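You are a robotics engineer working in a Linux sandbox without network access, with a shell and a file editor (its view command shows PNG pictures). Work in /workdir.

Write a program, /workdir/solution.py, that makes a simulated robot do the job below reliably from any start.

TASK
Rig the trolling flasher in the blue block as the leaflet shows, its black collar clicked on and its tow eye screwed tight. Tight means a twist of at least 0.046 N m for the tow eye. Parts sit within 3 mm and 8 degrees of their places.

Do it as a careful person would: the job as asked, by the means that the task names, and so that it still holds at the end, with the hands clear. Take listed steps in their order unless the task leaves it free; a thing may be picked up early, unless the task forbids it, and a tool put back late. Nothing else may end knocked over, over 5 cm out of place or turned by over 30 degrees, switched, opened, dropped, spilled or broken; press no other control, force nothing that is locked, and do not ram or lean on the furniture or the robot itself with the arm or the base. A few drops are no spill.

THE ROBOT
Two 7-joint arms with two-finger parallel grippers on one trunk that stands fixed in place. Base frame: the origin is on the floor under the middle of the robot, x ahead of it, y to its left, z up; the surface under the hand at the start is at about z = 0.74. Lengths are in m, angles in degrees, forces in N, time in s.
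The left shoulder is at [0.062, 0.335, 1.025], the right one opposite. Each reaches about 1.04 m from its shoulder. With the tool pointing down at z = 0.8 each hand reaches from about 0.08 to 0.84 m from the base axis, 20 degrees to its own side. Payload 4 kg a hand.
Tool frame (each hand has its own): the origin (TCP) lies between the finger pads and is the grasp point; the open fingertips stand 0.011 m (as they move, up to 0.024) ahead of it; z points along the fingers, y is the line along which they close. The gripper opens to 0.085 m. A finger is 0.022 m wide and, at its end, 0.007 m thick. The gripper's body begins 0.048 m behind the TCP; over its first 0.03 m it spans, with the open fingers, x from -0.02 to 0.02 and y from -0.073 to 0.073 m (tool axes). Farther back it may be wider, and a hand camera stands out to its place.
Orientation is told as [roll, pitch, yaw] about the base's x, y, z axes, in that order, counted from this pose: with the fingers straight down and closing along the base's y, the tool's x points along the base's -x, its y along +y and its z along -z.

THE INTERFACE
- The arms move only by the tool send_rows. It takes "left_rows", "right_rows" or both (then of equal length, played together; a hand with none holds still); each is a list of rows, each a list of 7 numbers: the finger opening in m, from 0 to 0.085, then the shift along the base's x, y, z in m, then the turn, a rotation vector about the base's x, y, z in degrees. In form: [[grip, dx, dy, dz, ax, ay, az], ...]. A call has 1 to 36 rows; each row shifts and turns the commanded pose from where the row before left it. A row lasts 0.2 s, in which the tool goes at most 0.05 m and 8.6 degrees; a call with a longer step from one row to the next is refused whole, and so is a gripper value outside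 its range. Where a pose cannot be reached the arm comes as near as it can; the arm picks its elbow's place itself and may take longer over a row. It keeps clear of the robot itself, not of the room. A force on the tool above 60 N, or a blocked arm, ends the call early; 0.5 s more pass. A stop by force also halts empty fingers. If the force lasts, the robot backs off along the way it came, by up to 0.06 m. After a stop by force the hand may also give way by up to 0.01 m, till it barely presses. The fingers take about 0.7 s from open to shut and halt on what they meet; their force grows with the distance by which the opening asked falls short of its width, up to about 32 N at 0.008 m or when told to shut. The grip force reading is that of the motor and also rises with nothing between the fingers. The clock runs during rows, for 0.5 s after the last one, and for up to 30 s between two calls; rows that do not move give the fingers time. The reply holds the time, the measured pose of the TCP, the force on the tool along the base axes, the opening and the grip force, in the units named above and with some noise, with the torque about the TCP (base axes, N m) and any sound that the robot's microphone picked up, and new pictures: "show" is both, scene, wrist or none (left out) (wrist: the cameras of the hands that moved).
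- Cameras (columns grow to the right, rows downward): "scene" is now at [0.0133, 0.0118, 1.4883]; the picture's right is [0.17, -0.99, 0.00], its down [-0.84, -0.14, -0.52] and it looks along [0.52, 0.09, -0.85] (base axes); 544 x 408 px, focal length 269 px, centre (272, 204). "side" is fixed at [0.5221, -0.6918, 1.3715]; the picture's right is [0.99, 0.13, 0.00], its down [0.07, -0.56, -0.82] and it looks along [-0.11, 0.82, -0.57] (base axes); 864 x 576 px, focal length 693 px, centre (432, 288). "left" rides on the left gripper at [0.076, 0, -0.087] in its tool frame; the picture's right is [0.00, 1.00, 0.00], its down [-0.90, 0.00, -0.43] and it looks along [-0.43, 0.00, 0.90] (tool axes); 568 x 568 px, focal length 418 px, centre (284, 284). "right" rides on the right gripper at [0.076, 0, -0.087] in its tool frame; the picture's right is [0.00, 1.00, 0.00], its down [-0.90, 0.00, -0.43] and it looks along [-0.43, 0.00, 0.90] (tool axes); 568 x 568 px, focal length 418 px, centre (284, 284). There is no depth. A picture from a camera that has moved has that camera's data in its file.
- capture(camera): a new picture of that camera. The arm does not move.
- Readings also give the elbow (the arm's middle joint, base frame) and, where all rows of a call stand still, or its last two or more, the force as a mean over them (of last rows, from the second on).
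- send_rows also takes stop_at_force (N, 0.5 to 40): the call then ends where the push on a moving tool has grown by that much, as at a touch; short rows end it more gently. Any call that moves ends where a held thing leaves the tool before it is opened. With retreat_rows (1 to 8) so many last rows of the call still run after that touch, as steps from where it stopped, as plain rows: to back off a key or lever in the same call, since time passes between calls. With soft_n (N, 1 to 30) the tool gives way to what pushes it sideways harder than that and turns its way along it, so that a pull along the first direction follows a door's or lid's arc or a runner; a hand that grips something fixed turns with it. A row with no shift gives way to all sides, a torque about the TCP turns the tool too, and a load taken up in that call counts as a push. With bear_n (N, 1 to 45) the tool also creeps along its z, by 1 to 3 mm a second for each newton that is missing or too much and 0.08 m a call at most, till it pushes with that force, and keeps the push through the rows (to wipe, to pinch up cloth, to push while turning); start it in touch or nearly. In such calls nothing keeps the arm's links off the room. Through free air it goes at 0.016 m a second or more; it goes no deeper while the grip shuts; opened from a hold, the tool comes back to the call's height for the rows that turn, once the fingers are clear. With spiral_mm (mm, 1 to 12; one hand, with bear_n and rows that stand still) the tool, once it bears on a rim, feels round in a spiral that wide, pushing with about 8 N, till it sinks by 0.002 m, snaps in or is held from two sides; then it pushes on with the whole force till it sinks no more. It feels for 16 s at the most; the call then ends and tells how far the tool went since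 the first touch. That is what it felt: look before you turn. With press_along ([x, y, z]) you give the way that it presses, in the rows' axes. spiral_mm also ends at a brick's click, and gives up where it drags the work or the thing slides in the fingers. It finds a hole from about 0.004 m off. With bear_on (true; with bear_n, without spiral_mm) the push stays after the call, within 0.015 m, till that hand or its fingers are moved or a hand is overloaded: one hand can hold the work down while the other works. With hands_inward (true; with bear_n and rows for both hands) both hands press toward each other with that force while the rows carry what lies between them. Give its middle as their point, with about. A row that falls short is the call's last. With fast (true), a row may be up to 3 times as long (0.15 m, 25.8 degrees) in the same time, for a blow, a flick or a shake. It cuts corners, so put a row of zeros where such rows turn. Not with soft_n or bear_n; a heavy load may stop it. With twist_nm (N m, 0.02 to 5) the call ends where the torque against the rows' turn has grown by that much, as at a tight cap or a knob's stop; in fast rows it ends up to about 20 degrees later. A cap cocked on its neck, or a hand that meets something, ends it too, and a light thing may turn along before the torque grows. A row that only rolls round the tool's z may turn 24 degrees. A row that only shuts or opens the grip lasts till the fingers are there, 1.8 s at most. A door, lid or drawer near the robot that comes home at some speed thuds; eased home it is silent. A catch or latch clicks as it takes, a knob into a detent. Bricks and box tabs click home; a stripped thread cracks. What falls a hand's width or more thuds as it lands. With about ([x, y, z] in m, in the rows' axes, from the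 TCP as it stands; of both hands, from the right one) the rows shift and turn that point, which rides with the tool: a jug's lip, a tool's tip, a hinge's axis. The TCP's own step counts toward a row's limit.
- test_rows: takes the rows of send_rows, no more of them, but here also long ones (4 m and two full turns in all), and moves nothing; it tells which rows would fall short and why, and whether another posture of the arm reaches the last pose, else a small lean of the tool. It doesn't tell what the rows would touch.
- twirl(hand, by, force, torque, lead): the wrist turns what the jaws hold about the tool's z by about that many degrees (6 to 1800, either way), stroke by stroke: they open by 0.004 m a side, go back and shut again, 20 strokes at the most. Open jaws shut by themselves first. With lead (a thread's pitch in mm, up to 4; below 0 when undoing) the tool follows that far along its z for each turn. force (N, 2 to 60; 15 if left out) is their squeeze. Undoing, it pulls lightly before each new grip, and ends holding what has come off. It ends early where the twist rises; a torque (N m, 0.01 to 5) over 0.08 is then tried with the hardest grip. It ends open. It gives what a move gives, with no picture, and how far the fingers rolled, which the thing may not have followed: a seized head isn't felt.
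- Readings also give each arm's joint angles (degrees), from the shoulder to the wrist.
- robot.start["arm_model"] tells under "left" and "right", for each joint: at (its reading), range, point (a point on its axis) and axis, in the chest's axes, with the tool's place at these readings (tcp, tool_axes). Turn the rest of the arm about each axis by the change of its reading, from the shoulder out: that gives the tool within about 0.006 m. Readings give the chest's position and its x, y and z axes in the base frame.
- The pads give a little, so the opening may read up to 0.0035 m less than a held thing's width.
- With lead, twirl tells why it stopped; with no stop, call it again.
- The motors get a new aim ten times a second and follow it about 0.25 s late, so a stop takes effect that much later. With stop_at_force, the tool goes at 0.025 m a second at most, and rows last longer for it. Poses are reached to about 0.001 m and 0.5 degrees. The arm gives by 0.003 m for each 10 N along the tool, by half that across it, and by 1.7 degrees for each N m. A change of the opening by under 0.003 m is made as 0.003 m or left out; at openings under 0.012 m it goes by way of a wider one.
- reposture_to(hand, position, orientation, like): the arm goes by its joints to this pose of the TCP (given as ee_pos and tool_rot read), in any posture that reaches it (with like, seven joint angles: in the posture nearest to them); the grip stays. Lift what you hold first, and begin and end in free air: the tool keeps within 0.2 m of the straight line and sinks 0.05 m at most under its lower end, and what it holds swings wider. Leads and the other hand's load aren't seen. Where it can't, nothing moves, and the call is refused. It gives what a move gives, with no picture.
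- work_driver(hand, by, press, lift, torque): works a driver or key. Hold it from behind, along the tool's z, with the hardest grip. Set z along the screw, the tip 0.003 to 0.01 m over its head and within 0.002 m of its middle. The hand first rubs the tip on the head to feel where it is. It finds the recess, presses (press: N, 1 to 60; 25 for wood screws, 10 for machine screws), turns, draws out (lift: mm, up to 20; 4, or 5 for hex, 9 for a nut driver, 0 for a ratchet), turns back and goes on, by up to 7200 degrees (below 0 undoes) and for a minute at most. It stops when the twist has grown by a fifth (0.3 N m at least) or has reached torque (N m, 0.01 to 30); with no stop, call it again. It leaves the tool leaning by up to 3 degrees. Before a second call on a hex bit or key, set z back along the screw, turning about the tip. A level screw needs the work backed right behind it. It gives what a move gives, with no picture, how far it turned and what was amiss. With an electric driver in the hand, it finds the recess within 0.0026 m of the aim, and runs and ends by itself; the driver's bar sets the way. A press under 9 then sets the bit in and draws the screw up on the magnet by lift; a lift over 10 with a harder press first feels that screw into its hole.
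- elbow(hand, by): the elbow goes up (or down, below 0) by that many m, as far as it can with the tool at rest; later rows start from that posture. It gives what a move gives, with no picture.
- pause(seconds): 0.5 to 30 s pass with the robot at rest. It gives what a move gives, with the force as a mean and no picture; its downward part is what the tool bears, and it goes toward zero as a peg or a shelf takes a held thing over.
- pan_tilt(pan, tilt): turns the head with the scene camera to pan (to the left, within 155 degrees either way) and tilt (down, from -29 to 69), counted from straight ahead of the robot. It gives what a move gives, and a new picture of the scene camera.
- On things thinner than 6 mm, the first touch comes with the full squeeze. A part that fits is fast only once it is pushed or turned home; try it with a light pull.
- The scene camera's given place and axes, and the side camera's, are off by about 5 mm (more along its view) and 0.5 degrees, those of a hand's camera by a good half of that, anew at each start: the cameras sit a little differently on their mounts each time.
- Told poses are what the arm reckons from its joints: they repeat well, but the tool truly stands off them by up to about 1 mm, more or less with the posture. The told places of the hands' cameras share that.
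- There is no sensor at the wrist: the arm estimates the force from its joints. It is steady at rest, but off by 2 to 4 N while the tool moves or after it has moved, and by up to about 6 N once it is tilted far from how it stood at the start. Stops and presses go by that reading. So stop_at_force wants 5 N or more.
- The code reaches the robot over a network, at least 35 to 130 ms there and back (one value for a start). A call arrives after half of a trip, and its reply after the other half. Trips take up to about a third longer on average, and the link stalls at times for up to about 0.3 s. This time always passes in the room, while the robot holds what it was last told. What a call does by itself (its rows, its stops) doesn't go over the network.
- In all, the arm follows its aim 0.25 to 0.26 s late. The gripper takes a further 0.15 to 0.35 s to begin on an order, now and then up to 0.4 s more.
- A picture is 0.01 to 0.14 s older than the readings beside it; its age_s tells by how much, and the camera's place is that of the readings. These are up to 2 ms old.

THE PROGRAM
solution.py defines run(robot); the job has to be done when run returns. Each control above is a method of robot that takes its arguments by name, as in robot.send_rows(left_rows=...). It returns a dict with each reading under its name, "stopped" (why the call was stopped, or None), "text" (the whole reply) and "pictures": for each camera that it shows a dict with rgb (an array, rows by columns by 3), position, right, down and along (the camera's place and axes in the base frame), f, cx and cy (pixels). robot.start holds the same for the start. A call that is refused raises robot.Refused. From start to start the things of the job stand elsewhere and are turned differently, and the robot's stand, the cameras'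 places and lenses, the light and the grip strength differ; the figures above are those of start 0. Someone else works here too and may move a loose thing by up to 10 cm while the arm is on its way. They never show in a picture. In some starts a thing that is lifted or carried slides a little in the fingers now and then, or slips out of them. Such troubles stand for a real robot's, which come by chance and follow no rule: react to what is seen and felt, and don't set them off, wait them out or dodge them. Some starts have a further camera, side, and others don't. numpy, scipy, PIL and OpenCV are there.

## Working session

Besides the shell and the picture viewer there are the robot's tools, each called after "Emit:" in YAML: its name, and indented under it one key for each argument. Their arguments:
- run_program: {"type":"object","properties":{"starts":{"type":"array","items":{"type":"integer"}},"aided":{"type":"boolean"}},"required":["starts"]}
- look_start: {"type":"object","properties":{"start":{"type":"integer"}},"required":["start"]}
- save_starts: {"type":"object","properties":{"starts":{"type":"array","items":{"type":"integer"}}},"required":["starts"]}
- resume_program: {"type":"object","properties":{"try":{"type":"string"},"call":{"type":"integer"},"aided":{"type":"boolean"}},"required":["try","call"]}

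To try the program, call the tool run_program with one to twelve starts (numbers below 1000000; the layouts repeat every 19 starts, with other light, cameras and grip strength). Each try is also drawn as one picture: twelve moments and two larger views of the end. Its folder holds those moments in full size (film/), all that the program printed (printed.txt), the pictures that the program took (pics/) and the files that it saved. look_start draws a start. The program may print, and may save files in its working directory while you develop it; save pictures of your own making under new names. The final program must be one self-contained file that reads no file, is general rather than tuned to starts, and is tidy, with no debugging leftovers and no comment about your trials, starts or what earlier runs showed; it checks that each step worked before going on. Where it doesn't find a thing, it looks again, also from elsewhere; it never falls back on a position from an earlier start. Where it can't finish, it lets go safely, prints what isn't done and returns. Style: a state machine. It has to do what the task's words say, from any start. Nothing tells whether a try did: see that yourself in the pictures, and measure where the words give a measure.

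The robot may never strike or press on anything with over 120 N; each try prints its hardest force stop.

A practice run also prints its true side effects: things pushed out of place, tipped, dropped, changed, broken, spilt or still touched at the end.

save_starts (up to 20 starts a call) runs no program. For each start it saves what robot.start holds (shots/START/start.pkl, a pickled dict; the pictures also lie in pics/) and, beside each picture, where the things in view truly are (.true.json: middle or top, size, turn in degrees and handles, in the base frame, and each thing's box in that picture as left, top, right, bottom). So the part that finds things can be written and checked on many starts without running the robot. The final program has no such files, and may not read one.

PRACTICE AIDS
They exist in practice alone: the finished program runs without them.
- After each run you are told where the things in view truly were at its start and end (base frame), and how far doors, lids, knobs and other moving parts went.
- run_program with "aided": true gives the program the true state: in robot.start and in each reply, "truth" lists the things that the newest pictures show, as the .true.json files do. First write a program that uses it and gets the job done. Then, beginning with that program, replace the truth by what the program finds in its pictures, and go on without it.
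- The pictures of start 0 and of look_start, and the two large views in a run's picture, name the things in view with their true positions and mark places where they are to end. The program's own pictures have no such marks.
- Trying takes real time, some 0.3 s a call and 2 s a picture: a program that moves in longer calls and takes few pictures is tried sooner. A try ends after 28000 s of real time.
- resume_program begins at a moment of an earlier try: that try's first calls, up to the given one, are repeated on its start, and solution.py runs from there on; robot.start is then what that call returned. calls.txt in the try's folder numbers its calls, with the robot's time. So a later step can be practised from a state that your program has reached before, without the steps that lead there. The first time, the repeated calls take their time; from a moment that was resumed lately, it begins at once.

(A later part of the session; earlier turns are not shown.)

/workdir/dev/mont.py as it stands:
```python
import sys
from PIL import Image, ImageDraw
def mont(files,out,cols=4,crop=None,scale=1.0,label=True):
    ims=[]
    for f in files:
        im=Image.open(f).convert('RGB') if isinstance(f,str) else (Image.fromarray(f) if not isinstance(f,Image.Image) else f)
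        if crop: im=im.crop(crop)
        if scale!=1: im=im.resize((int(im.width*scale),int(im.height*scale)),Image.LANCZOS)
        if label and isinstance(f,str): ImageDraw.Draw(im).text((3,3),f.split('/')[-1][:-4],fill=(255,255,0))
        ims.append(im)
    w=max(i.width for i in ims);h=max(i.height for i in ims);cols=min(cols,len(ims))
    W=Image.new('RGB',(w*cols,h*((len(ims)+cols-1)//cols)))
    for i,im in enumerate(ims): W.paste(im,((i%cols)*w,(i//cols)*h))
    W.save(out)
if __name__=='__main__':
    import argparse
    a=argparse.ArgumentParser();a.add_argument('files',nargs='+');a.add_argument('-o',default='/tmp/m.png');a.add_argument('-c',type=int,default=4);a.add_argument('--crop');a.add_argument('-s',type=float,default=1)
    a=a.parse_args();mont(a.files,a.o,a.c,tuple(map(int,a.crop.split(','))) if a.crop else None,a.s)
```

Emit:
run_program:
  starts: [112,113,114,115,116,117,118,119,120,121,122,123]

```text
start 112: the program ran to its end; ended at 1598 s after 535 calls; force stops 0; side effects: none; picture: runs/029_start112/film.png
truly, at the start (base frame, m): keel weight middle [0.291, 0.105, 0.766], turned 102.0 degrees; green rig bead middle [0.31, 0.16, 0.763], turned -54.0 degrees; star bush middle [0.29, 0.016, 0.767], turned 121.0 degrees; disc star middle [0.49, 0.3, 0.779], turned -90.0 degrees; red rig bead middle [0.399, 0.346, 0.763], turned 119.0 degrees; leaf carrier middle [0.289, 0.23, 0.775], turned 89.0 degrees; core tube middle [0.525, -0.115, 0.783], turned -90.0 degrees; rotor leaf middle [0.511, -0.175, 0.804], turned 0.0 degrees; rotor leaf middle [0.511, -0.22, 0.804], turned 0.0 degrees; rotor leaf middle [0.511, -0.265, 0.804], turned 0.0 degrees; rotor leaf middle [0.511, -0.31, 0.804], turned 0.0 degrees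; leaf hood middle [0.336, -0.326, 0.767], turned -80.0 degrees; red rig bead middle [0.557, -0.221, 0.763], turned 8.0 degrees; nose cone middle [0.34, -0.21, 0.765], turned -90.0 degrees; green rig bead middle [0.562, 0.005, 0.763], turned -148.0 degrees; flasher shaft middle [0.4, 0.024, 0.772], turned 0.0 degrees
truly, at the end (base frame, m): keel weight middle [0.475, 0.01, 0.795], turned 140.0 degrees; green rig bead middle [0.474, 0.01, 0.969], turned -85.0 degrees; star bush middle [0.475, 0.011, 0.822], turned 84.0 degrees; disc star middle [0.475, 0.011, 0.821], turned -88.0 degrees; red rig bead middle [0.474, 0.01, 0.944], turned 119.0 degrees; leaf carrier middle [0.475, 0.011, 0.857], turned 91.0 degrees; core tube middle [0.474, 0.01, 0.9], turned -8.0 degrees; rotor leaf middle [0.473, 0.033, 0.884], turned 91.0 degrees; rotor leaf middle [0.453, 0.01, 0.884], turned -179.0 degrees; rotor leaf middle [0.474, -0.012, 0.884], turned -89.0 degrees; rotor leaf middle [0.496, 0.012, 0.884], turned 1.0 degrees; leaf hood middle [0.474, 0.01, 0.929], turned -104.0 degrees; red rig bead middle [0.475, 0.011, 0.835], turned -51.0 degrees; nose cone middle [0.474, 0.01, 0.956], turned -70.0 degrees; green rig bead middle [0.475, 0.011, 0.808], turned -173.0 degrees; flasher shaft middle [0.474, 0.01, 0.873], turned -91.0 degrees
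The flasher is rigged.

start 113: the program ran to its end; ended at 2039 s after 748 calls; force stops 0; side effects: none; picture: runs/029_start113/film.png
truly, at the start (base frame, m): keel weight middle [0.317, 0.431, 0.766], turned -28.0 degrees; green rig bead middle [0.294, 0.319, 0.763], turned 123.0 degrees; star bush middle [0.348, 0.219, 0.767], turned 19.0 degrees; disc star middle [0.49, 0.35, 0.779], turned -90.0 degrees; red rig bead middle [0.388, 0.353, 0.763], turned -158.0 degrees; leaf carrier middle [0.542, 0.227, 0.775], turned -117.0 degrees; core tube middle [0.525, -0.065, 0.783], turned -90.0 degrees; rotor leaf middle [0.511, -0.125, 0.804], turned 0.0 degrees; rotor leaf middle [0.511, -0.17, 0.804], turned 0.0 degrees; rotor leaf middle [0.511, -0.215, 0.804], turned 0.0 degrees; rotor leaf middle [0.511, -0.26, 0.804], turned 0.0 degrees; leaf hood middle [0.312, -0.271, 0.767], turned 89.0 degrees; red rig bead middle [0.412, -0.063, 0.763], turned -78.0 degrees; nose cone middle [0.34, -0.16, 0.766], turned -90.0 degrees; green rig bead middle [0.471, -0.092, 0.763], turned -45.0 degrees; flasher shaft middle [0.4, 0.074, 0.772], turned 0.0 degrees
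truly, at the end (base frame, m): keel weight middle [0.475, 0.06, 0.795], turned -121.0 degrees; green rig bead middle [0.476, 0.06, 0.969], turned 110.0 degrees; star bush middle [0.476, 0.061, 0.822], turned 7.0 degrees; disc star middle [0.476, 0.06, 0.821], turned -90.0 degrees; red rig bead middle [0.476, 0.06, 0.944], turned -19.0 degrees; leaf carrier middle [0.476, 0.06, 0.857], turned -88.0 degrees; core tube middle [0.476, 0.06, 0.9], turned -7.0 degrees; rotor leaf middle [0.476, 0.083, 0.884], turned 92.0 degrees; rotor leaf middle [0.454, 0.06, 0.884], turned -178.0 degrees; rotor leaf middle [0.477, 0.039, 0.884], turned -88.0 degrees; rotor leaf middle [0.498, 0.061, 0.884], turned 2.0 degrees; leaf hood middle [0.476, 0.06, 0.929], turned 56.0 degrees; red rig bead middle [0.476, 0.061, 0.835], turned -128.0 degrees; nose cone middle [0.476, 0.06, 0.956], turned -77.0 degrees; green rig bead middle [0.476, 0.061, 0.808], turned -112.0 degrees; flasher shaft middle [0.476, 0.06, 0.873], turned -90.0 degrees
Step 14: the leaf hood slipped from the fingers.
Step 14: the leaf hood slipped from the fingers.
Step 15: the red bead slipped from the fingers.
Step 15: the red bead slipped from the fingers.
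The flasher is rigged.

start 114: the program ran to its end; ended at 1629 s after 566 calls; force stops 0; side effects: none; picture: runs/029_start114/film.png
truly, at the start (base frame, m): keel weight middle [0.462, 0.298, 0.766], turned -41.0 degrees; green rig bead middle [0.575, 0.446, 0.746], turned -15.0 degrees; star bush middle [0.433, 0.359, 0.767], turned -77.0 degrees; disc star middle [0.54, 0.35, 0.779], turned -90.0 degrees; red rig bead middle [0.397, 0.446, 0.746], turned -178.0 degrees; leaf carrier middle [0.536, 0.213, 0.775], turned -64.0 degrees; core tube middle [0.575, -0.065, 0.783], turned -90.0 degrees; rotor leaf middle [0.561, -0.125, 0.804], turned 0.0 degrees; rotor leaf middle [0.561, -0.17, 0.804], turned 0.0 degrees; rotor leaf middle [0.561, -0.215, 0.804], turned 0.0 degrees; rotor leaf middle [0.561, -0.26, 0.804], turned 0.0 degrees; leaf hood middle [0.34, 0.059, 0.767], turned -125.0 degrees; red rig bead middle [0.416, -0.028, 0.763], turned 78.0 degrees; nose cone middle [0.39, -0.16, 0.766], turned -90.0 degrees; green rig bead middle [0.619, -0.07, 0.763], turned 88.0 degrees; flasher shaft middle [0.45, 0.074, 0.772], turned 0.0 degrees
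truly, at the end (base frame, m): keel weight middle [0.525, 0.06, 0.795], turned -92.0 degrees; green rig bead middle [0.526, 0.06, 0.969], turned -12.0 degrees; star bush middle [0.525, 0.06, 0.822], turned -79.0 degrees; disc star middle [0.525, 0.06, 0.821], turned -94.0 degrees; red rig bead middle [0.526, 0.06, 0.944], turned 82.0 degrees; leaf carrier middle [0.525, 0.06, 0.857], turned 178.0 degrees; core tube middle [0.526, 0.06, 0.9], turned -173.0 degrees; rotor leaf middle [0.547, 0.06, 0.884], turned -2.0 degrees; rotor leaf middle [0.526, 0.038, 0.884], turned -92.0 degrees; rotor leaf middle [0.527, 0.082, 0.884], turned 88.0 degrees; rotor leaf middle [0.504, 0.061, 0.884], turned 178.0 degrees; leaf hood middle [0.526, 0.06, 0.929], turned -158.0 degrees; red rig bead middle [0.525, 0.06, 0.835], turned 70.0 degrees; nose cone middle [0.526, 0.06, 0.956], turned -89.0 degrees; green rig bead middle [0.525, 0.06, 0.808], turned 115.0 degrees; flasher shaft middle [0.525, 0.06, 0.873], turned -90.0 degrees
The flasher is rigged.

start 115: the program ran to its end; ended at 1678 s after 598 calls; force stops 0; side effects: none; picture: runs/029_start115/film.png
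truly, at the start (base frame, m): keel weight middle [0.464, 0.27, 0.766], turned 75.0 degrees; green rig bead middle [0.551, 0.4, 0.745], turned 19.0 degrees; star bush middle [0.391, 0.238, 0.767], turned 97.0 degrees; disc star middle [0.54, 0.3, 0.779], turned -90.0 degrees; red rig bead middle [0.358, 0.023, 0.763], turned 0.0 degrees; leaf carrier middle [0.563, 0.12, 0.775], turned -177.0 degrees; core tube middle [0.575, -0.115, 0.783], turned -90.0 degrees; rotor leaf middle [0.561, -0.175, 0.804], turned 0.0 degrees; rotor leaf middle [0.561, -0.22, 0.804], turned 0.0 degrees; rotor leaf middle [0.561, -0.265, 0.804], turned 0.0 degrees; rotor leaf middle [0.561, -0.31, 0.804], turned 0.0 degrees; leaf hood middle [0.423, -0.33, 0.767], turned -134.0 degrees; red rig bead middle [0.648, -0.238, 0.745], turned -165.0 degrees; nose cone middle [0.39, -0.21, 0.766], turned -90.0 degrees; green rig bead middle [0.406, -0.022, 0.763], turned -86.0 degrees; flasher shaft middle [0.45, 0.024, 0.772], turned 0.0 degrees
truly, at the end (base frame, m): keel weight middle [0.526, 0.011, 0.795], turned 75.0 degrees; green rig bead middle [0.526, 0.011, 0.969], turned -49.0 degrees; star bush middle [0.526, 0.01, 0.822], turned 74.0 degrees; disc star middle [0.526, 0.01, 0.821], turned -1.0 degrees; red rig bead middle [0.526, 0.01, 0.835], turned 27.0 degrees; leaf carrier middle [0.526, 0.011, 0.857], turned -180.0 degrees; core tube middle [0.526, 0.011, 0.9], turned -90.0 degrees; rotor leaf middle [0.548, 0.01, 0.884], turned 0.0 degrees; rotor leaf middle [0.527, 0.032, 0.884], turned 90.0 degrees; rotor leaf middle [0.503, 0.01, 0.884], turned 180.0 degrees; rotor leaf middle [0.526, -0.011, 0.884], turned -90.0 degrees; leaf hood middle [0.526, 0.011, 0.929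], turned -137.0 degrees; red rig bead middle [0.526, 0.011, 0.944], turned 153.0 degrees; nose cone middle [0.526, 0.011, 0.956], turned -108.0 degrees; green rig bead middle [0.526, 0.011, 0.808], turned -66.0 degrees; flasher shaft middle [0.526, 0.01, 0.873], turned -91.0 degrees
The flasher is rigged.

start 116: the program ran to its end; ended at 1481 s after 524 calls; force stops 0; side effects: none; picture: runs/029_start116/film.png
truly, at the start (base frame, m): keel weight middle [0.449, 0.114, 0.766], turned 41.0 degrees; green rig bead middle [0.531, 0.05, 0.763], turned -44.0 degrees; star bush middle [0.337, -0.052, 0.767], turned -133.0 degrees; disc star middle [0.54, 0.25, 0.779], turned -90.0 degrees; red rig bead middle [0.322, 0.111, 0.745], turned -58.0 degrees; leaf carrier middle [0.395, 0.32, 0.775], turned -103.0 degrees; core tube middle [0.575, -0.165, 0.783], turned -90.0 degrees; rotor leaf middle [0.561, -0.225, 0.804], turned 0.0 degrees; rotor leaf middle [0.561, -0.27, 0.804], turned 0.0 degrees; rotor leaf middle [0.561, -0.315, 0.804], turned 0.0 degrees; rotor leaf middle [0.561, -0.36, 0.804], turned 0.0 degrees; leaf hood middle [0.376, -0.328, 0.767], turned 177.0 degrees; red rig bead middle [0.418, -0.03, 0.763], turned -165.0 degrees; nose cone middle [0.39, -0.26, 0.766], turned -90.0 degrees; green rig bead middle [0.406, -0.135, 0.763], turned 108.0 degrees; flasher shaft middle [0.45, -0.026, 0.772], turned 0.0 degrees
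truly, at the end (base frame, m): keel weight middle [0.525, -0.04, 0.795], turned 30.0 degrees; green rig bead middle [0.525, -0.04, 0.808], turned -49.0 degrees; star bush middle [0.525, -0.04, 0.822], turned -104.0 degrees; disc star middle [0.525, -0.04, 0.821], turned -91.0 degrees; red rig bead middle [0.526, -0.04, 0.944], turned -19.0 degrees; leaf carrier middle [0.525, -0.04, 0.857], turned 179.0 degrees; core tube middle [0.526, -0.04, 0.9], turned -100.0 degrees; rotor leaf middle [0.504, -0.041, 0.884], turned 179.0 degrees; rotor leaf middle [0.548, -0.04, 0.884], turned -1.0 degrees; rotor leaf middle [0.526, -0.063, 0.884], turned -91.0 degrees; rotor leaf middle [0.527, -0.019, 0.884], turned 89.0 degrees; leaf hood middle [0.526, -0.04, 0.929], turned -176.0 degrees; red rig bead middle [0.525, -0.04, 0.835], turned -173.0 degrees; nose cone middle [0.526, -0.04, 0.956], turned -82.0 degrees; green rig bead middle [0.526, -0.04, 0.969], turned 126.0 degrees; flasher shaft middle [0.526, -0.04, 0.873], turned 90.0 degrees
The flasher is rigged.

start 117: the program ran to its end; ended at 1589 s after 567 calls; force stops 0; side effects: none; picture: runs/029_start117/film.png
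truly, at the start (base frame, m): keel weight middle [0.368, 0.255, 0.766], turned -40.0 degrees; green rig bead middle [0.46, 0.118, 0.763], turned 136.0 degrees; star bush middle [0.382, 0.058, 0.767], turned 158.0 degrees; disc star middle [0.54, 0.2, 0.779], turned -90.0 degrees; red rig bead middle [0.351, 0.22, 0.763], turned 151.0 degrees; leaf carrier middle [0.315, -0.085, 0.769], turned -12.0 degrees; core tube middle [0.575, -0.215, 0.783], turned -90.0 degrees; rotor leaf middle [0.561, -0.275, 0.804], turned 0.0 degrees; rotor leaf middle [0.561, -0.32, 0.804], turned 0.0 degrees; rotor leaf middle [0.561, -0.365, 0.804], turned 0.0 degrees; rotor leaf middle [0.561, -0.41, 0.804], turned 0.0 degrees; leaf hood middle [0.354, -0.441, 0.767], turned 40.0 degrees; red rig bead middle [0.459, -0.227, 0.763], turned 17.0 degrees; nose cone middle [0.39, -0.31, 0.766], turned -90.0 degrees; green rig bead middle [0.646, -0.203, 0.745], turned 43.0 degrees; flasher shaft middle [0.45, -0.076, 0.772], turned 0.0 degrees
truly, at the end (base frame, m): keel weight middle [0.525, -0.09, 0.795], turned -47.0 degrees; green rig bead middle [0.524, -0.09, 0.969], turned 138.0 degrees; star bush middle [0.525, -0.09, 0.822], turned 142.0 degrees; disc star middle [0.524, -0.09, 0.821], turned 4.0 degrees; red rig bead middle [0.524, -0.09, 0.944], turned 134.0 degrees; leaf carrier middle [0.525, -0.09, 0.857], turned 88.0 degrees; core tube middle [0.525, -0.09, 0.9], turned -110.0 degrees; rotor leaf middle [0.503, -0.089, 0.884], turned 178.0 degrees; rotor leaf middle [0.524, -0.113, 0.884], turned -92.0 degrees; rotor leaf middle [0.546, -0.091, 0.884], turned -2.0 degrees; rotor leaf middle [0.524, -0.069, 0.884], turned 88.0 degrees; leaf hood middle [0.524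, -0.09, 0.929], turned 125.0 degrees; red rig bead middle [0.525, -0.09, 0.835], turned 25.0 degrees; nose cone middle [0.524, -0.09, 0.956], turned -101.0 degrees; green rig bead middle [0.525, -0.09, 0.808], turned -38.0 degrees; flasher shaft middle [0.525, -0.09, 0.873], turned 88.0 degrees
The flasher is rigged.

start 118: the program ran to its end; ended at 1732 s after 626 calls; force stops 0; side effects: none; picture: runs/029_start118/film.png
truly, at the start (base frame, m): keel weight middle [0.264, 0.26, 0.766], turned 13.0 degrees; green rig bead middle [0.304, 0.158, 0.763], turned -151.0 degrees; star bush middle [0.244, 0.011, 0.767], turned 142.0 degrees; disc star middle [0.44, 0.2, 0.779], turned -90.0 degrees; red rig bead middle [0.228, -0.149, 0.745], turned -116.0 degrees; leaf carrier middle [0.471, 0.019, 0.775], turned -159.0 degrees; core tube middle [0.475, -0.215, 0.783], turned -90.0 degrees; rotor leaf middle [0.461, -0.275, 0.804], turned 0.0 degrees; rotor leaf middle [0.461, -0.32, 0.804], turned 0.0 degrees; rotor leaf middle [0.461, -0.365, 0.804], turned 0.0 degrees; rotor leaf middle [0.461, -0.41, 0.804], turned 0.0 degrees; leaf hood middle [0.349, -0.392, 0.767], turned 46.0 degrees; red rig bead middle [0.265, -0.106, 0.763], turned -90.0 degrees; nose cone middle [0.29, -0.31, 0.766], turned -90.0 degrees; green rig bead middle [0.508, -0.158, 0.763], turned 57.0 degrees; flasher shaft middle [0.35, -0.076, 0.772], turned 0.0 degrees
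truly, at the end (base frame, m): green rig bead middle [0.424, -0.09, 0.969], turned -105.0 degrees; star bush middle [0.424, -0.09, 0.822], turned 109.0 degrees; disc star middle [0.424, -0.09, 0.821], turned -90.0 degrees; red rig bead middle [0.423, -0.09, 0.944], turned -76.0 degrees; leaf carrier middle [0.424, -0.09, 0.857], turned 179.0 degrees; core tube middle [0.424, -0.09, 0.9], turned -174.0 degrees; rotor leaf middle [0.401, -0.09, 0.884], turned 179.0 degrees; rotor leaf middle [0.423, -0.111, 0.884], turned -91.0 degrees; rotor leaf middle [0.424, -0.068, 0.884], turned 89.0 degrees; rotor leaf middle [0.445, -0.09, 0.884], turned -1.0 degrees; leaf hood middle [0.423, -0.09, 0.929], turned 52.0 degrees; red rig bead middle [0.424, -0.09, 0.835], turned -71.0 degrees; nose cone middle [0.423, -0.09, 0.956], turned -82.0 degrees; green rig bead middle [0.425, -0.09, 0.808], turned 7.0 degrees; flasher shaft middle [0.424, -0.09, 0.873], turned 91.0 degrees; star collar middle [0.424, -0.09, 0.826], turned -151.0 degrees
The flasher is rigged.

start 119: the program ran to its end; ended at 1805 s after 638 calls; force stops 0; side effects: none; picture: runs/029_start119/film.png
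truly, at the start (base frame, m): keel weight middle [0.357, 0.166, 0.766], turned 32.0 degrees; star bush middle [0.396, 0.415, 0.767], turned -178.0 degrees; disc star middle [0.49, 0.35, 0.779], turned -90.0 degrees; red rig bead middle [0.289, -0.028, 0.763], turned -124.0 degrees; leaf carrier middle [0.553, 0.188, 0.775], turned -16.0 degrees; core tube middle [0.525, -0.065, 0.783], turned -90.0 degrees; rotor leaf middle [0.511, -0.125, 0.804], turned 0.0 degrees; rotor leaf middle [0.511, -0.17, 0.804], turned 0.0 degrees; rotor leaf middle [0.511, -0.215, 0.804], turned 0.0 degrees; rotor leaf middle [0.511, -0.26, 0.804], turned 0.0 degrees; leaf hood middle [0.311, -0.226, 0.767], turned -122.0 degrees; red rig bead middle [0.472, -0.175, 0.763], turned 83.0 degrees; nose cone middle [0.34, -0.16, 0.766], turned -90.0 degrees; green rig bead middle [0.542, -0.023, 0.763], turned 5.0 degrees; flasher shaft middle [0.4, 0.074, 0.772], turned 0.0 degrees; star collar middle [0.333, 0.29, 0.762], turned 21.0 degrees
truly, at the end (base frame, m): keel weight middle [0.475, 0.06, 0.795], turned 52.0 degrees; star bush middle [0.475, 0.06, 0.822], turned 178.0 degrees; disc star middle [0.475, 0.061, 0.821], turned -92.0 degrees; red rig bead middle [0.475, 0.06, 0.835], turned -103.0 degrees; leaf carrier middle [0.475, 0.06, 0.857], turned -1.0 degrees; core tube middle [0.475, 0.06, 0.9], turned -144.0 degrees; rotor leaf middle [0.477, 0.082, 0.884], turned 89.0 degrees; rotor leaf middle [0.454, 0.06, 0.884], turned 179.0 degrees; rotor leaf middle [0.475, 0.038, 0.884], turned -91.0 degrees; rotor leaf middle [0.498, 0.06, 0.884], turned -1.0 degrees; leaf hood middle [0.475, 0.06, 0.929], turned -117.0 degrees; red rig bead middle [0.475, 0.06, 0.944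], turned -2.0 degrees; nose cone middle [0.475, 0.06, 0.956], turned -83.0 degrees; green rig bead middle [0.475, 0.06, 0.808], turned -2.0 degrees; flasher shaft middle [0.475, 0.06, 0.873], turned -90.0 degrees; star collar middle [0.475, 0.06, 0.826], turned 2.0 degrees
Step 7: the red bead is not between the fingers.
The flasher is rigged.

start 120: the program ran to its end; ended at 2059 s after 737 calls; force stops 0; side effects: none; picture: runs/029_start120/film.png
truly, at the start (base frame, m): keel weight middle [0.447, 0.09, 0.766], turned 5.0 degrees; green rig bead middle [0.305, 0.14, 0.763], turned -51.0 degrees; star bush middle [0.352, 0.157, 0.767], turned 86.0 degrees; disc star middle [0.49, 0.25, 0.779], turned -90.0 degrees; red rig bead middle [0.289, 0.004, 0.763], turned -118.0 degrees; leaf carrier middle [0.546, 0.124, 0.775], turned -80.0 degrees; core tube middle [0.525, -0.165, 0.783], turned -90.0 degrees; rotor leaf middle [0.511, -0.225, 0.804], turned 0.0 degrees; rotor leaf middle [0.511, -0.27, 0.804], turned 0.0 degrees; rotor leaf middle [0.511, -0.315, 0.804], turned 0.0 degrees; rotor leaf middle [0.511, -0.36, 0.804], turned 0.0 degrees; leaf hood middle [0.275, -0.277, 0.763], turned 1.0 degrees; red rig bead middle [0.437, -0.136, 0.763], turned -171.0 degrees; nose cone middle [0.34, -0.26, 0.766], turned -90.0 degrees; green rig bead middle [0.495, 0.032, 0.763], turned -90.0 degrees; flasher shaft middle [0.4, -0.026, 0.772], turned 0.0 degrees
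truly, at the end (base frame, m): keel weight middle [0.476, -0.04, 0.795], turned 66.0 degrees; green rig bead middle [0.477, -0.039, 0.969], turned -89.0 degrees; star bush middle [0.476, -0.04, 0.822], turned 118.0 degrees; disc star middle [0.476, -0.04, 0.821], turned -92.0 degrees; red rig bead middle [0.476, -0.04, 0.944], turned -167.0 degrees; leaf carrier middle [0.476, -0.04, 0.857], turned -93.0 degrees; core tube middle [0.476, -0.039, 0.9], turned -111.0 degrees; rotor leaf middle [0.455, -0.038, 0.884], turned 177.0 degrees; rotor leaf middle [0.476, -0.061, 0.884], turned -93.0 degrees; rotor leaf middle [0.478, -0.018, 0.884], turned 87.0 degrees; rotor leaf middle [0.498, -0.042, 0.884], turned -3.0 degrees; leaf hood middle [0.476, -0.04, 0.929], turned -104.0 degrees; red rig bead middle [0.476, -0.039, 0.835], turned 97.0 degrees; nose cone middle [0.477, -0.039, 0.956], turned -86.0 degrees; green rig bead middle [0.476, -0.04, 0.808], turned -78.0 degrees; flasher shaft middle [0.476, -0.04, 0.873], turned 90.0 degrees
Step 6: the collar is not where it was.
Step 10: the leaf slipped from the fingers.
Not done: standing the shaft plumb.

start 121: the program ran to its end; ended at 1600 s after 556 calls; force stops 0; side effects: none; picture: runs/029_start121/film.png
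truly, at the start (base frame, m): keel weight middle [0.311, 0.343, 0.766], turned 65.0 degrees; green rig bead middle [0.238, -0.089, 0.763], turned -26.0 degrees; star bush middle [0.21, 0.188, 0.75], turned 142.0 degrees; disc star middle [0.44, 0.3, 0.779], turned -90.0 degrees; red rig bead middle [0.343, 0.35, 0.763], turned -161.0 degrees; leaf carrier middle [0.493, 0.162, 0.775], turned -56.0 degrees; core tube middle [0.475, -0.115, 0.783], turned -90.0 degrees; rotor leaf middle [0.461, -0.175, 0.804], turned 0.0 degrees; rotor leaf middle [0.461, -0.22, 0.804], turned 0.0 degrees; rotor leaf middle [0.461, -0.265, 0.804], turned 0.0 degrees; rotor leaf middle [0.461, -0.31, 0.804], turned 0.0 degrees; leaf hood middle [0.275, -0.271, 0.767], turned 16.0 degrees; red rig bead middle [0.489, -0.048, 0.763], turned -167.0 degrees; nose cone middle [0.29, -0.21, 0.766], turned -90.0 degrees; green rig bead middle [0.399, -0.078, 0.763], turned 81.0 degrees; flasher shaft middle [0.35, 0.024, 0.772], turned 0.0 degrees
truly, at the end (base frame, m): keel weight middle [0.425, 0.01, 0.795], turned 134.0 degrees; green rig bead middle [0.425, 0.011, 0.969], turned 2.0 degrees; star bush middle [0.425, 0.011, 0.822], turned -179.0 degrees; disc star middle [0.425, 0.011, 0.821], turned -89.0 degrees; red rig bead middle [0.425, 0.011, 0.944], turned -132.0 degrees; leaf carrier middle [0.425, 0.011, 0.857], turned -93.0 degrees; core tube middle [0.425, 0.011, 0.9], turned -160.0 degrees; rotor leaf middle [0.402, 0.012, 0.884], turned 177.0 degrees; rotor leaf middle [0.425, -0.012, 0.884], turned -93.0 degrees; rotor leaf middle [0.426, 0.033, 0.884], turned 87.0 degrees; rotor leaf middle [0.447, 0.011, 0.884], turned -3.0 degrees; leaf hood middle [0.425,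 0.011, 0.929], turned 12.0 degrees; red rig bead middle [0.425, 0.01, 0.835], turned -132.0 degrees; nose cone middle [0.425, 0.011, 0.956], turned -92.0 degrees; green rig bead middle [0.425, 0.01, 0.808], turned -64.0 degrees; flasher shaft middle [0.425, 0.01, 0.873], turned -92.0 degrees
The flasher is rigged.

start 122: the program ran to its end; ended at 1630 s after 550 calls; force stops 0; side effects: none; picture: runs/029_start122/film.png
truly, at the start (base frame, m): keel weight middle [0.356, 0.228, 0.766], turned 151.0 degrees; green rig bead middle [0.495, 0.001, 0.763], turned 25.0 degrees; star bush middle [0.283, 0.054, 0.767], turned 145.0 degrees; disc star middle [0.44, 0.2, 0.779], turned -90.0 degrees; red rig bead middle [0.257, -0.14, 0.763], turned 46.0 degrees; leaf carrier middle [0.455, 0.065, 0.775], turned -90.0 degrees; core tube middle [0.475, -0.215, 0.783], turned -90.0 degrees; rotor leaf middle [0.461, -0.275, 0.804], turned 0.0 degrees; rotor leaf middle [0.461, -0.32, 0.804], turned 0.0 degrees; rotor leaf middle [0.461, -0.365, 0.804], turned 0.0 degrees; rotor leaf middle [0.461, -0.41, 0.804], turned 0.0 degrees; leaf hood middle [0.287, -0.434, 0.767], turned -166.0 degrees; red rig bead middle [0.41, -0.356, 0.763], turned -23.0 degrees; nose cone middle [0.29, -0.31, 0.766], turned -90.0 degrees; green rig bead middle [0.531, -0.224, 0.763], turned 67.0 degrees; flasher shaft middle [0.35, -0.076, 0.772], turned 0.0 degrees
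truly, at the end (base frame, m): keel weight middle [0.425, -0.09, 0.795], turned -170.0 degrees; green rig bead middle [0.425, -0.09, 0.808], turned 154.0 degrees; star bush middle [0.425, -0.09, 0.822], turned 64.0 degrees; disc star middle [0.425, -0.09, 0.821], turned -89.0 degrees; red rig bead middle [0.425, -0.09, 0.835], turned 69.0 degrees; leaf carrier middle [0.425, -0.09, 0.857], turned -90.0 degrees; core tube middle [0.425, -0.09, 0.9], turned -168.0 degrees; rotor leaf middle [0.402, -0.091, 0.884], turned 180.0 degrees; rotor leaf middle [0.424, -0.113, 0.884], turned -90.0 degrees; rotor leaf middle [0.424, -0.068, 0.884], turned 90.0 degrees; rotor leaf middle [0.447, -0.091, 0.884], turned 0.0 degrees; leaf hood middle [0.425, -0.09, 0.929], turned 55.0 degrees; nose cone middle [0.425, -0.09, 0.956], turned -82.0 degrees; green rig bead middle [0.425, -0.09, 0.969], turned 85.0 degrees; flasher shaft middle [0.425, -0.09, 0.873], turned 89.0 degrees; star collar middle [0.425, -0.09, 0.826], turned 147.0 degrees
The flasher is rigged.

start 123: the program ran to its end; ended at 1992 s after 675 calls; force stops 0; side effects: none; picture: runs/029_start123/film.png
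truly, at the start (base frame, m): keel weight middle [0.4, -0.181, 0.766], turned 133.0 degrees; green rig bead middle [0.443, 0.121, 0.763], turned 105.0 degrees; star bush middle [0.432, 0.325, 0.767], turned -100.0 degrees; disc star middle [0.59, 0.25, 0.779], turned -90.0 degrees; red rig bead middle [0.495, 0.156, 0.763], turned 49.0 degrees; leaf carrier middle [0.583, 0.13, 0.775], turned -109.0 degrees; core tube middle [0.625, -0.165, 0.783], turned -90.0 degrees; rotor leaf middle [0.611, -0.225, 0.804], turned 0.0 degrees; rotor leaf middle [0.611, -0.27, 0.804], turned 0.0 degrees; rotor leaf middle [0.611, -0.315, 0.804], turned 0.0 degrees; rotor leaf middle [0.611, -0.36, 0.804], turned 0.0 degrees; leaf hood middle [0.522, -0.332, 0.767], turned -133.0 degrees; red rig bead middle [0.697, -0.216, 0.745], turned -178.0 degrees; nose cone middle [0.44, -0.26, 0.765], turned -90.0 degrees; green rig bead middle [0.647, -0.318, 0.763], turned -73.0 degrees; flasher shaft middle [0.5, -0.026, 0.772], turned 0.0 degrees
truly, at the end (base frame, m): keel weight middle [0.575, -0.04, 0.795], turned 111.0 degrees; green rig bead middle [0.575, -0.04, 0.808], turned 94.0 degrees; star bush middle [0.575, -0.04, 0.822], turned -116.0 degrees; disc star middle [0.574, -0.04, 0.821], turned -93.0 degrees; red rig bead middle [0.575, -0.04, 0.835], turned 19.0 degrees; leaf carrier middle [0.574, -0.04, 0.857], turned 178.0 degrees; core tube middle [0.574, -0.04, 0.9], turned 177.0 degrees; rotor leaf middle [0.595, -0.042, 0.884], turned -2.0 degrees; rotor leaf middle [0.574, -0.017, 0.884], turned 88.0 degrees; rotor leaf middle [0.552, -0.039, 0.884], turned 178.0 degrees; rotor leaf middle [0.572, -0.061, 0.884], turned -92.0 degrees; leaf hood middle [0.574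, -0.04, 0.929], turned -77.0 degrees; red rig bead middle [0.574, -0.04, 0.944], turned 58.0 degrees; nose cone middle [0.574, -0.04, 0.956], turned -96.0 degrees; green rig bead middle [0.574, -0.04, 0.969], turned -66.0 degrees; flasher shaft middle [0.574, -0.04, 0.873], turned 90.0 degrees
Step 9: the core tube slipped from the fingers.
The flasher is rigged.
```

```bash
cd /workdir; cat dev/ends.py; cat dev/tops.py; python3 dev/ends.py 029 112 113 114 115 116 117 118 119 120 121 122 123 && cp /tmp/m.png /tmp/ends.png; python3 dev/tops.py 029 112 113 114 115 116 117 118 119 120 121 122 123 && cp /tmp/m.png /tmp/tops.png
```

```text
"""Close views of the finished rigs: the program's last picture of each try."""
import sys,glob,json,numpy as np
sys.path.insert(0,'/workdir/dev')
from mont import mont
from PIL import Image,ImageDraw
ims=[]
for s in sys.argv[2:]:
    f=sorted(glob.glob('/workdir/runs/%s_start%s/pics/*.png'%(sys.argv[1],s)))[-1]
    im=Image.open(f).convert('RGB').crop((144,0,424,420)).resize((373,560),Image.LANCZOS)
    ImageDraw.Draw(im).text((3,3),s,fill=(255,255,0));ims.append(im)
mont(ims,'/tmp/m.png',4)
"""The top of the finished rigs in the last film frame of each try."""
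import sys,glob,json,re,numpy as np
sys.path.insert(0,'/workdir/dev')
from mont import mont
from PIL import Image,ImageDraw
ims=[]
for s in sys.argv[2:]:
    d='/workdir/runs/%s_start%s'%(sys.argv[1],s)
    im=Image.open(sorted(glob.glob(d+'/film/*.png'))[-1]).convert('RGB')
    a=np.asarray(im).astype(float);m=(a[...,0]>1.9*a[...,1])&(a[...,0]>130)&(a[...,1]>1.5*a[...,2])
    import cv2
    n,l,st,c=cv2.connectedComponentsWithStats(m.astype(np.uint8));k=1+st[1:,4].argmax();x,y=c[k]
    w=im.width/544*30
    cr=im.crop((int(x-w),int(y-w*1.3),int(x+w),int(y+w*1.3))).resize((360,468),Image.LANCZOS)
    ImageDraw.Draw(cr).text((3,3),s+' '+str(im.size),fill=(255,255,0));ims.append(cr)
mont(ims,'/tmp/m.png',4)
```

View /tmp/ends.png

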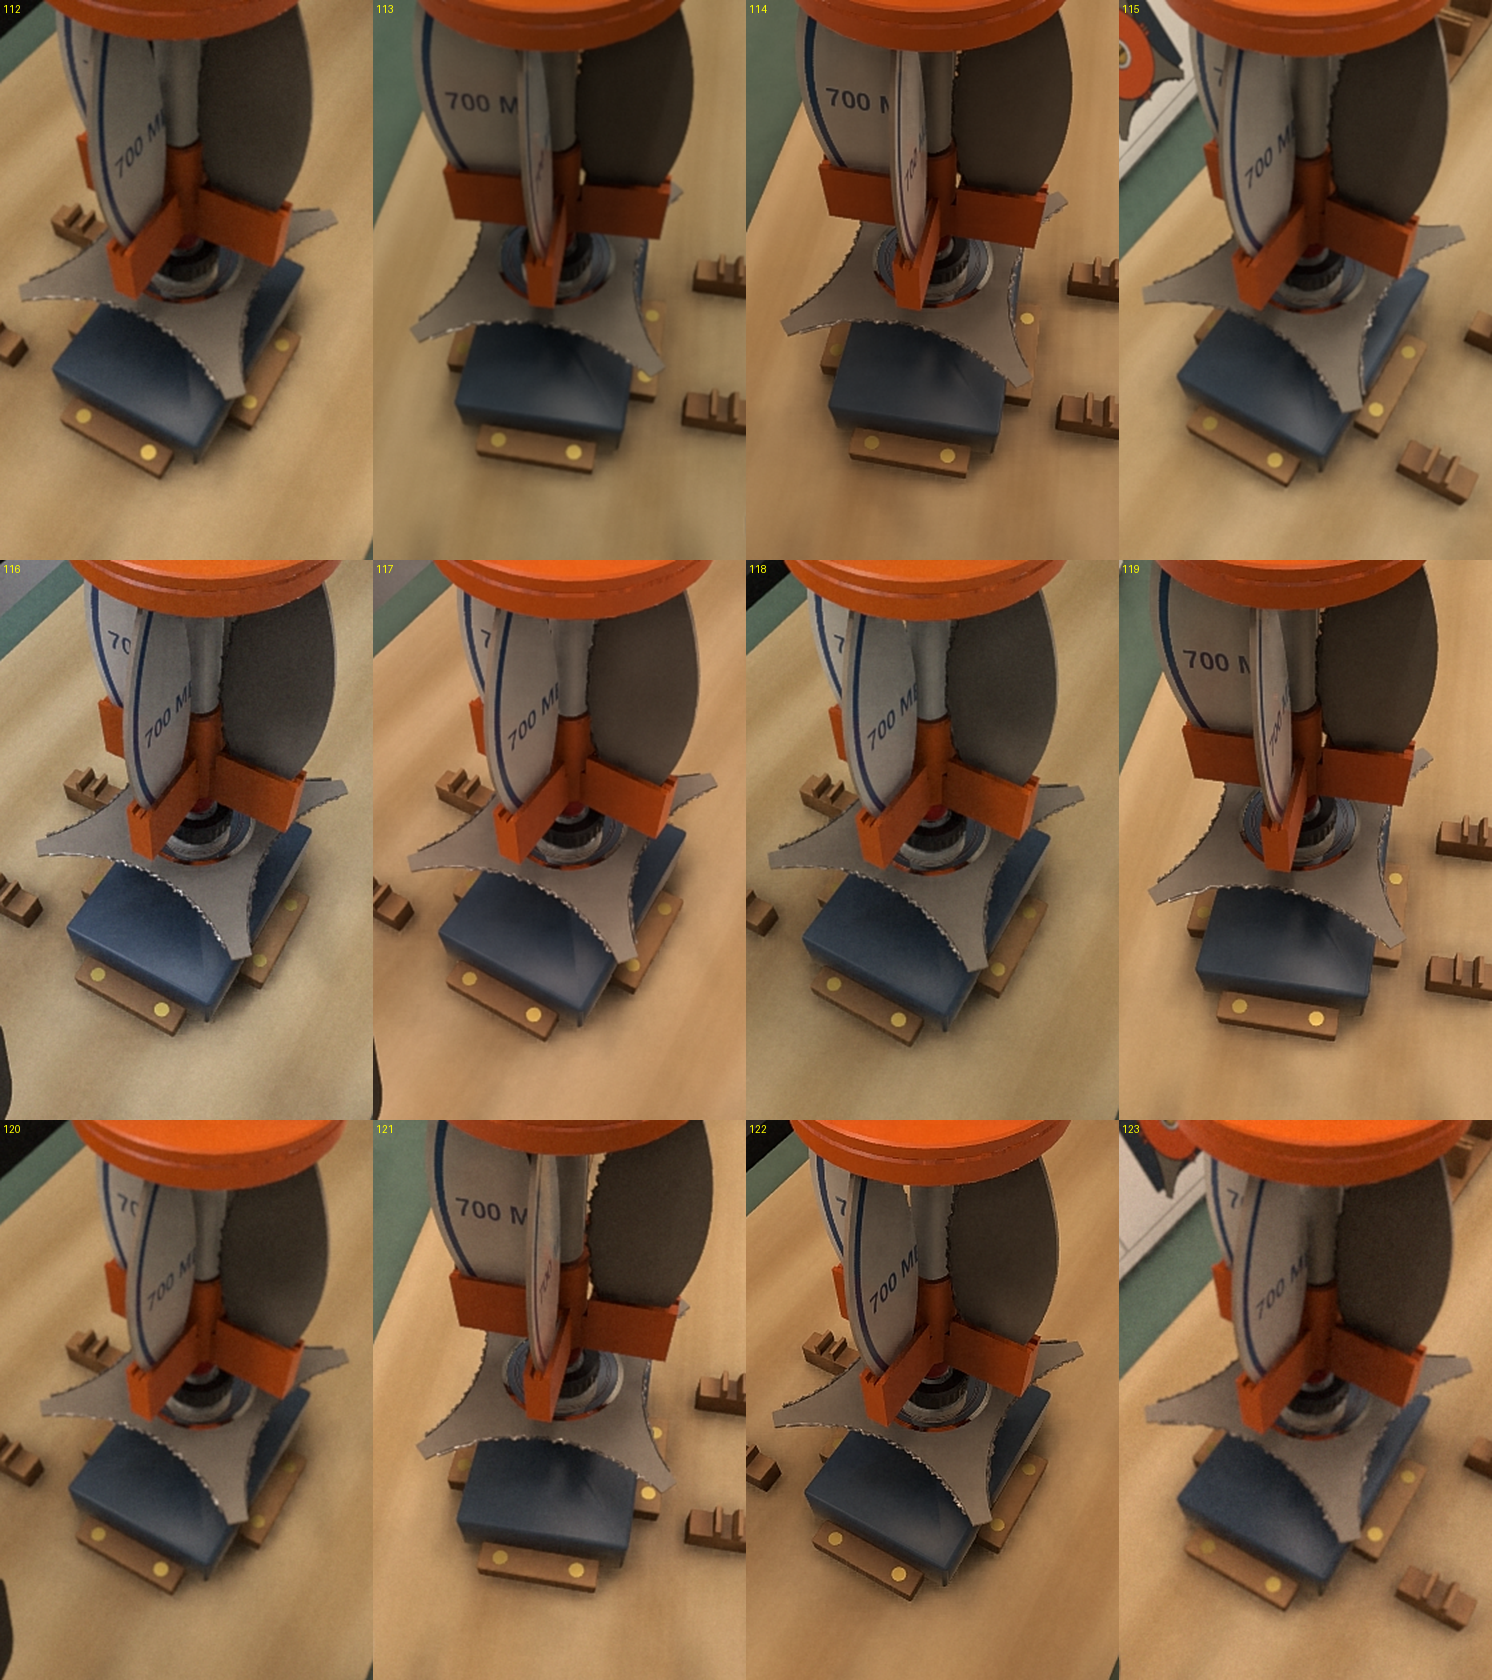

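View /tmp/tops.png

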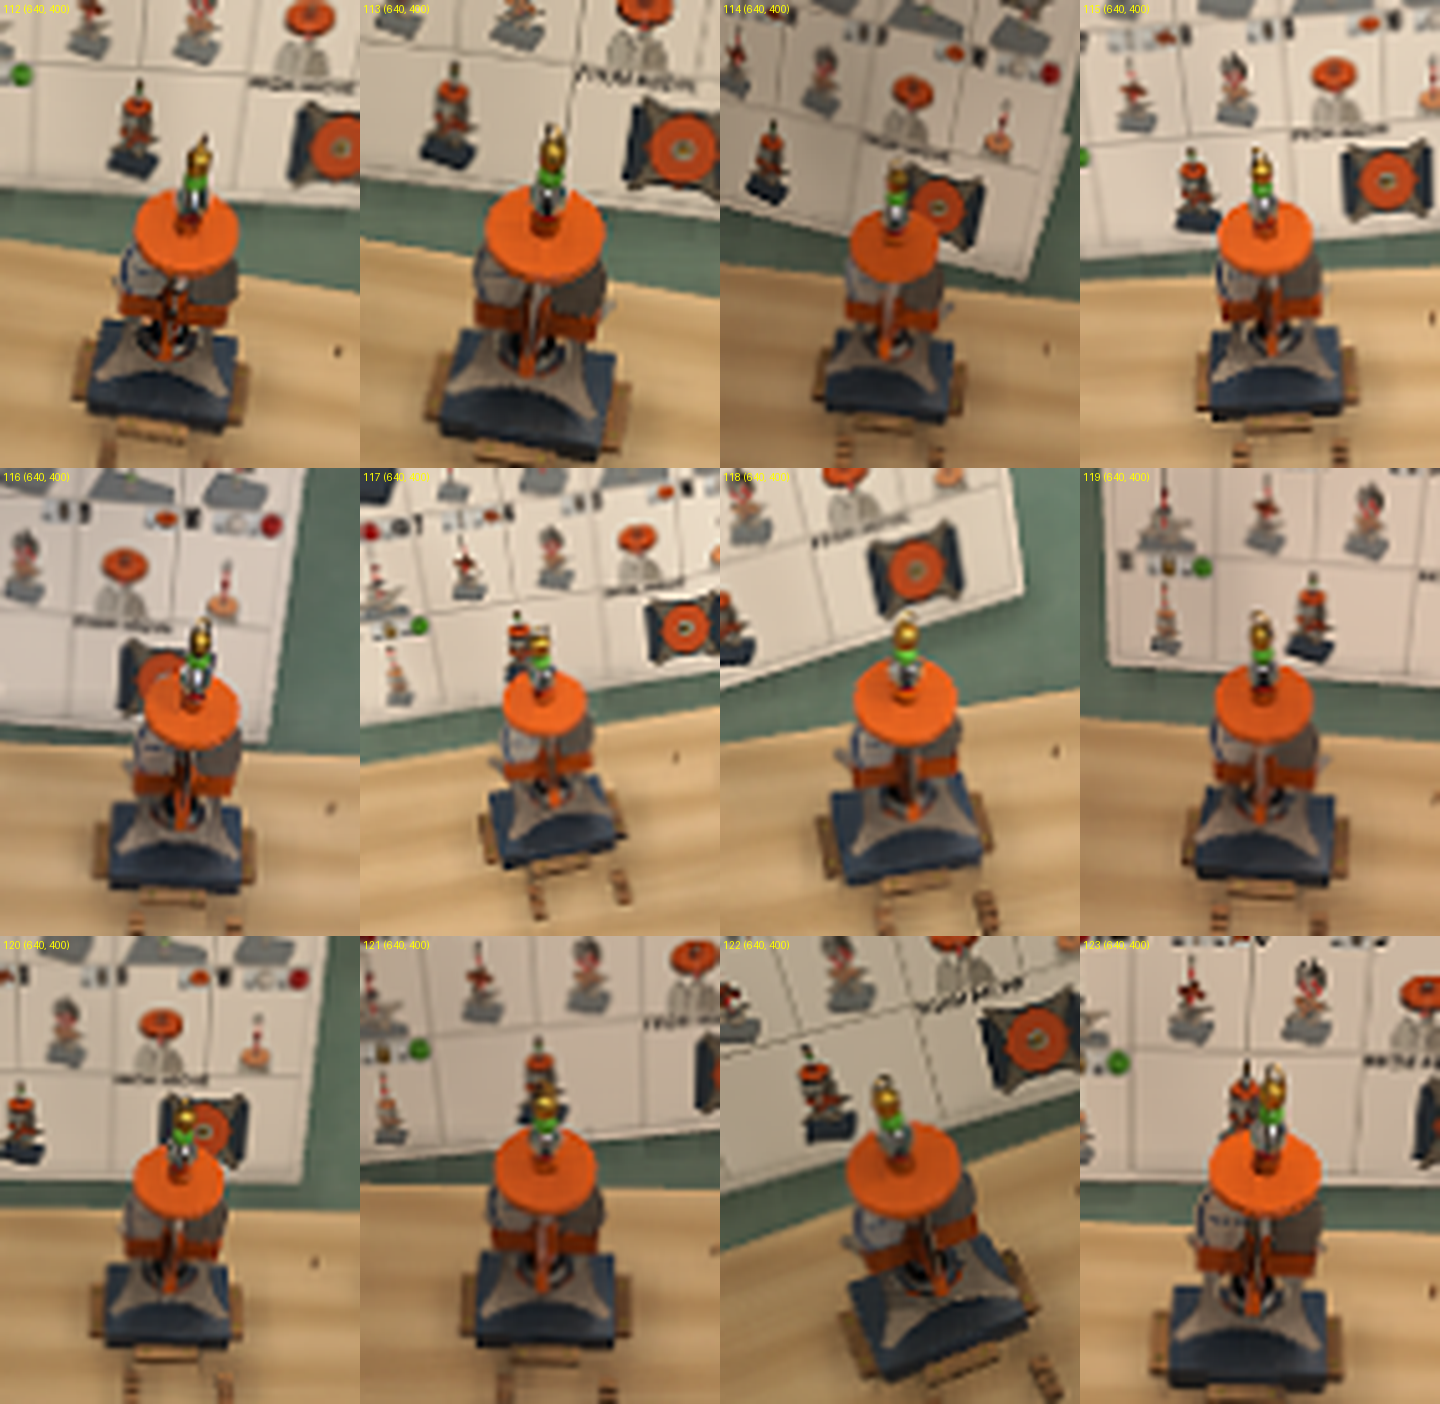

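```bash
cd /workdir && for s in 112 113 114 115 116 117 118 119 120 121 122 123; do d=runs/029_start$s; l=$(grep -n twirl $d/calls.txt | tail -1 | cut -d: -f1); echo "$s twirls $(grep -c twirl $d/calls.txt) last at $l of $(wc -l < $d/calls.txt) snap $(grep -ci 'snap' $d/calls.txt)"; done; tail -150 runs/029_start120/calls.txt | cut -c1-170 | head -60; ls runs/029_start120 runs/029_start120/pics | tail -40
```

```text
112 twirls 10 last at 497 of 535 snap 0
113 twirls 10 last at 624 of 748 snap 0
114 twirls 11 last at 520 of 566 snap 0
115 twirls 10 last at 568 of 598 snap 0
116 twirls 10 last at 497 of 524 snap 0
117 twirls 10 last at 556 of 567 snap 0
118 twirls 10 last at 517 of 626 snap 0
119 twirls 11 last at 559 of 636 snap 0
120 twirls 10 last at 548 of 737 snap 0
121 twirls 11 last at 527 of 556 snap 0
122 twirls 10 last at 508 of 549 snap 0
123 twirls 10 last at 591 of 673 snap 0
588 1706.9 s send_rows
589 1708.8 s send_rows
590 1713.0 s reposture_to
591 1714.0 s send_rows
592 1716.1 s send_rows
593 1720.3 s send_rows
594 1722.4 s reposture_to
595 1726.6 s reposture_to
596 1727.6 s send_rows
597 1729.5 s send_rows
598 1731.5 s send_rows
599 1733.4 s send_rows
600 1735.2 s send_rows
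601 1736.8 s send_rows
602 1738.9 s send_rows
603 1743.4 s reposture_to
604 1745.9 s reposture_to
605 1747.0 s send_rows
606 1749.0 s send_rows
607 1753.2 s send_rows
608 1755.0 s reposture_to
609 1759.2 s reposture_to
610 1760.3 s send_rows
611 1762.1 s send_rows
612 1764.2 s send_rows
613 1766.0 s send_rows
614 1767.7 s send_rows
615 1769.3 s send_rows
616 1771.3 s send_rows
617 1775.8 s reposture_to
618 1778.3 s reposture_to
619 1779.4 s send_rows
620 1781.5 s send_rows
621 1784.9 s send_rows
622 1786.8 s reposture_to
623 1791.0 s reposture_to
624 1792.0 s send_rows
625 1793.9 s send_rows
626 1795.9 s send_rows
627 1797.8 s send_rows
628 1799.6 s send_rows
629 1801.3 s send_rows
630 1803.3 s send_rows
631 1807.8 s reposture_to
632 1810.4 s reposture_to
633 1811.4 s send_rows
634 1813.5 s send_rows
635 1818.1 s send_rows
636 1819.9 s reposture_to
637 1824.1 s reposture_to
638 1825.2 s send_rows
639 1827.0 s send_rows
640 1829.1 s send_rows
641 1830.7 s send_rows
642 1832.3 s send_rows
643 1834.0 s send_rows
644 1835.8 s send_rows
645 1840.3 s reposture_to
646 1842.9 s reposture_to
647 1843.9 s send_rows
663_right.json
663_right.png
664_right.json
664_right.png
677_right.json
677_right.png
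678_right.json
678_right.png
691_right.json
691_right.png
692_right.json
692_right.png
706_right.json
706_right.png
707_right.json
707_right.png
720_right.json
720_right.png
721_right.json
721_right.png
734_right.json
734_right.png
735_right.json
735_right.png
749_right.json
749_right.png
750_right.json
750_right.png
763_right.json
763_right.png
764_right.json
764_right.png
780_right.json
780_right.png
781_right.json
781_right.png
796_right.json
796_right.png
797_right.json
797_right.png
```

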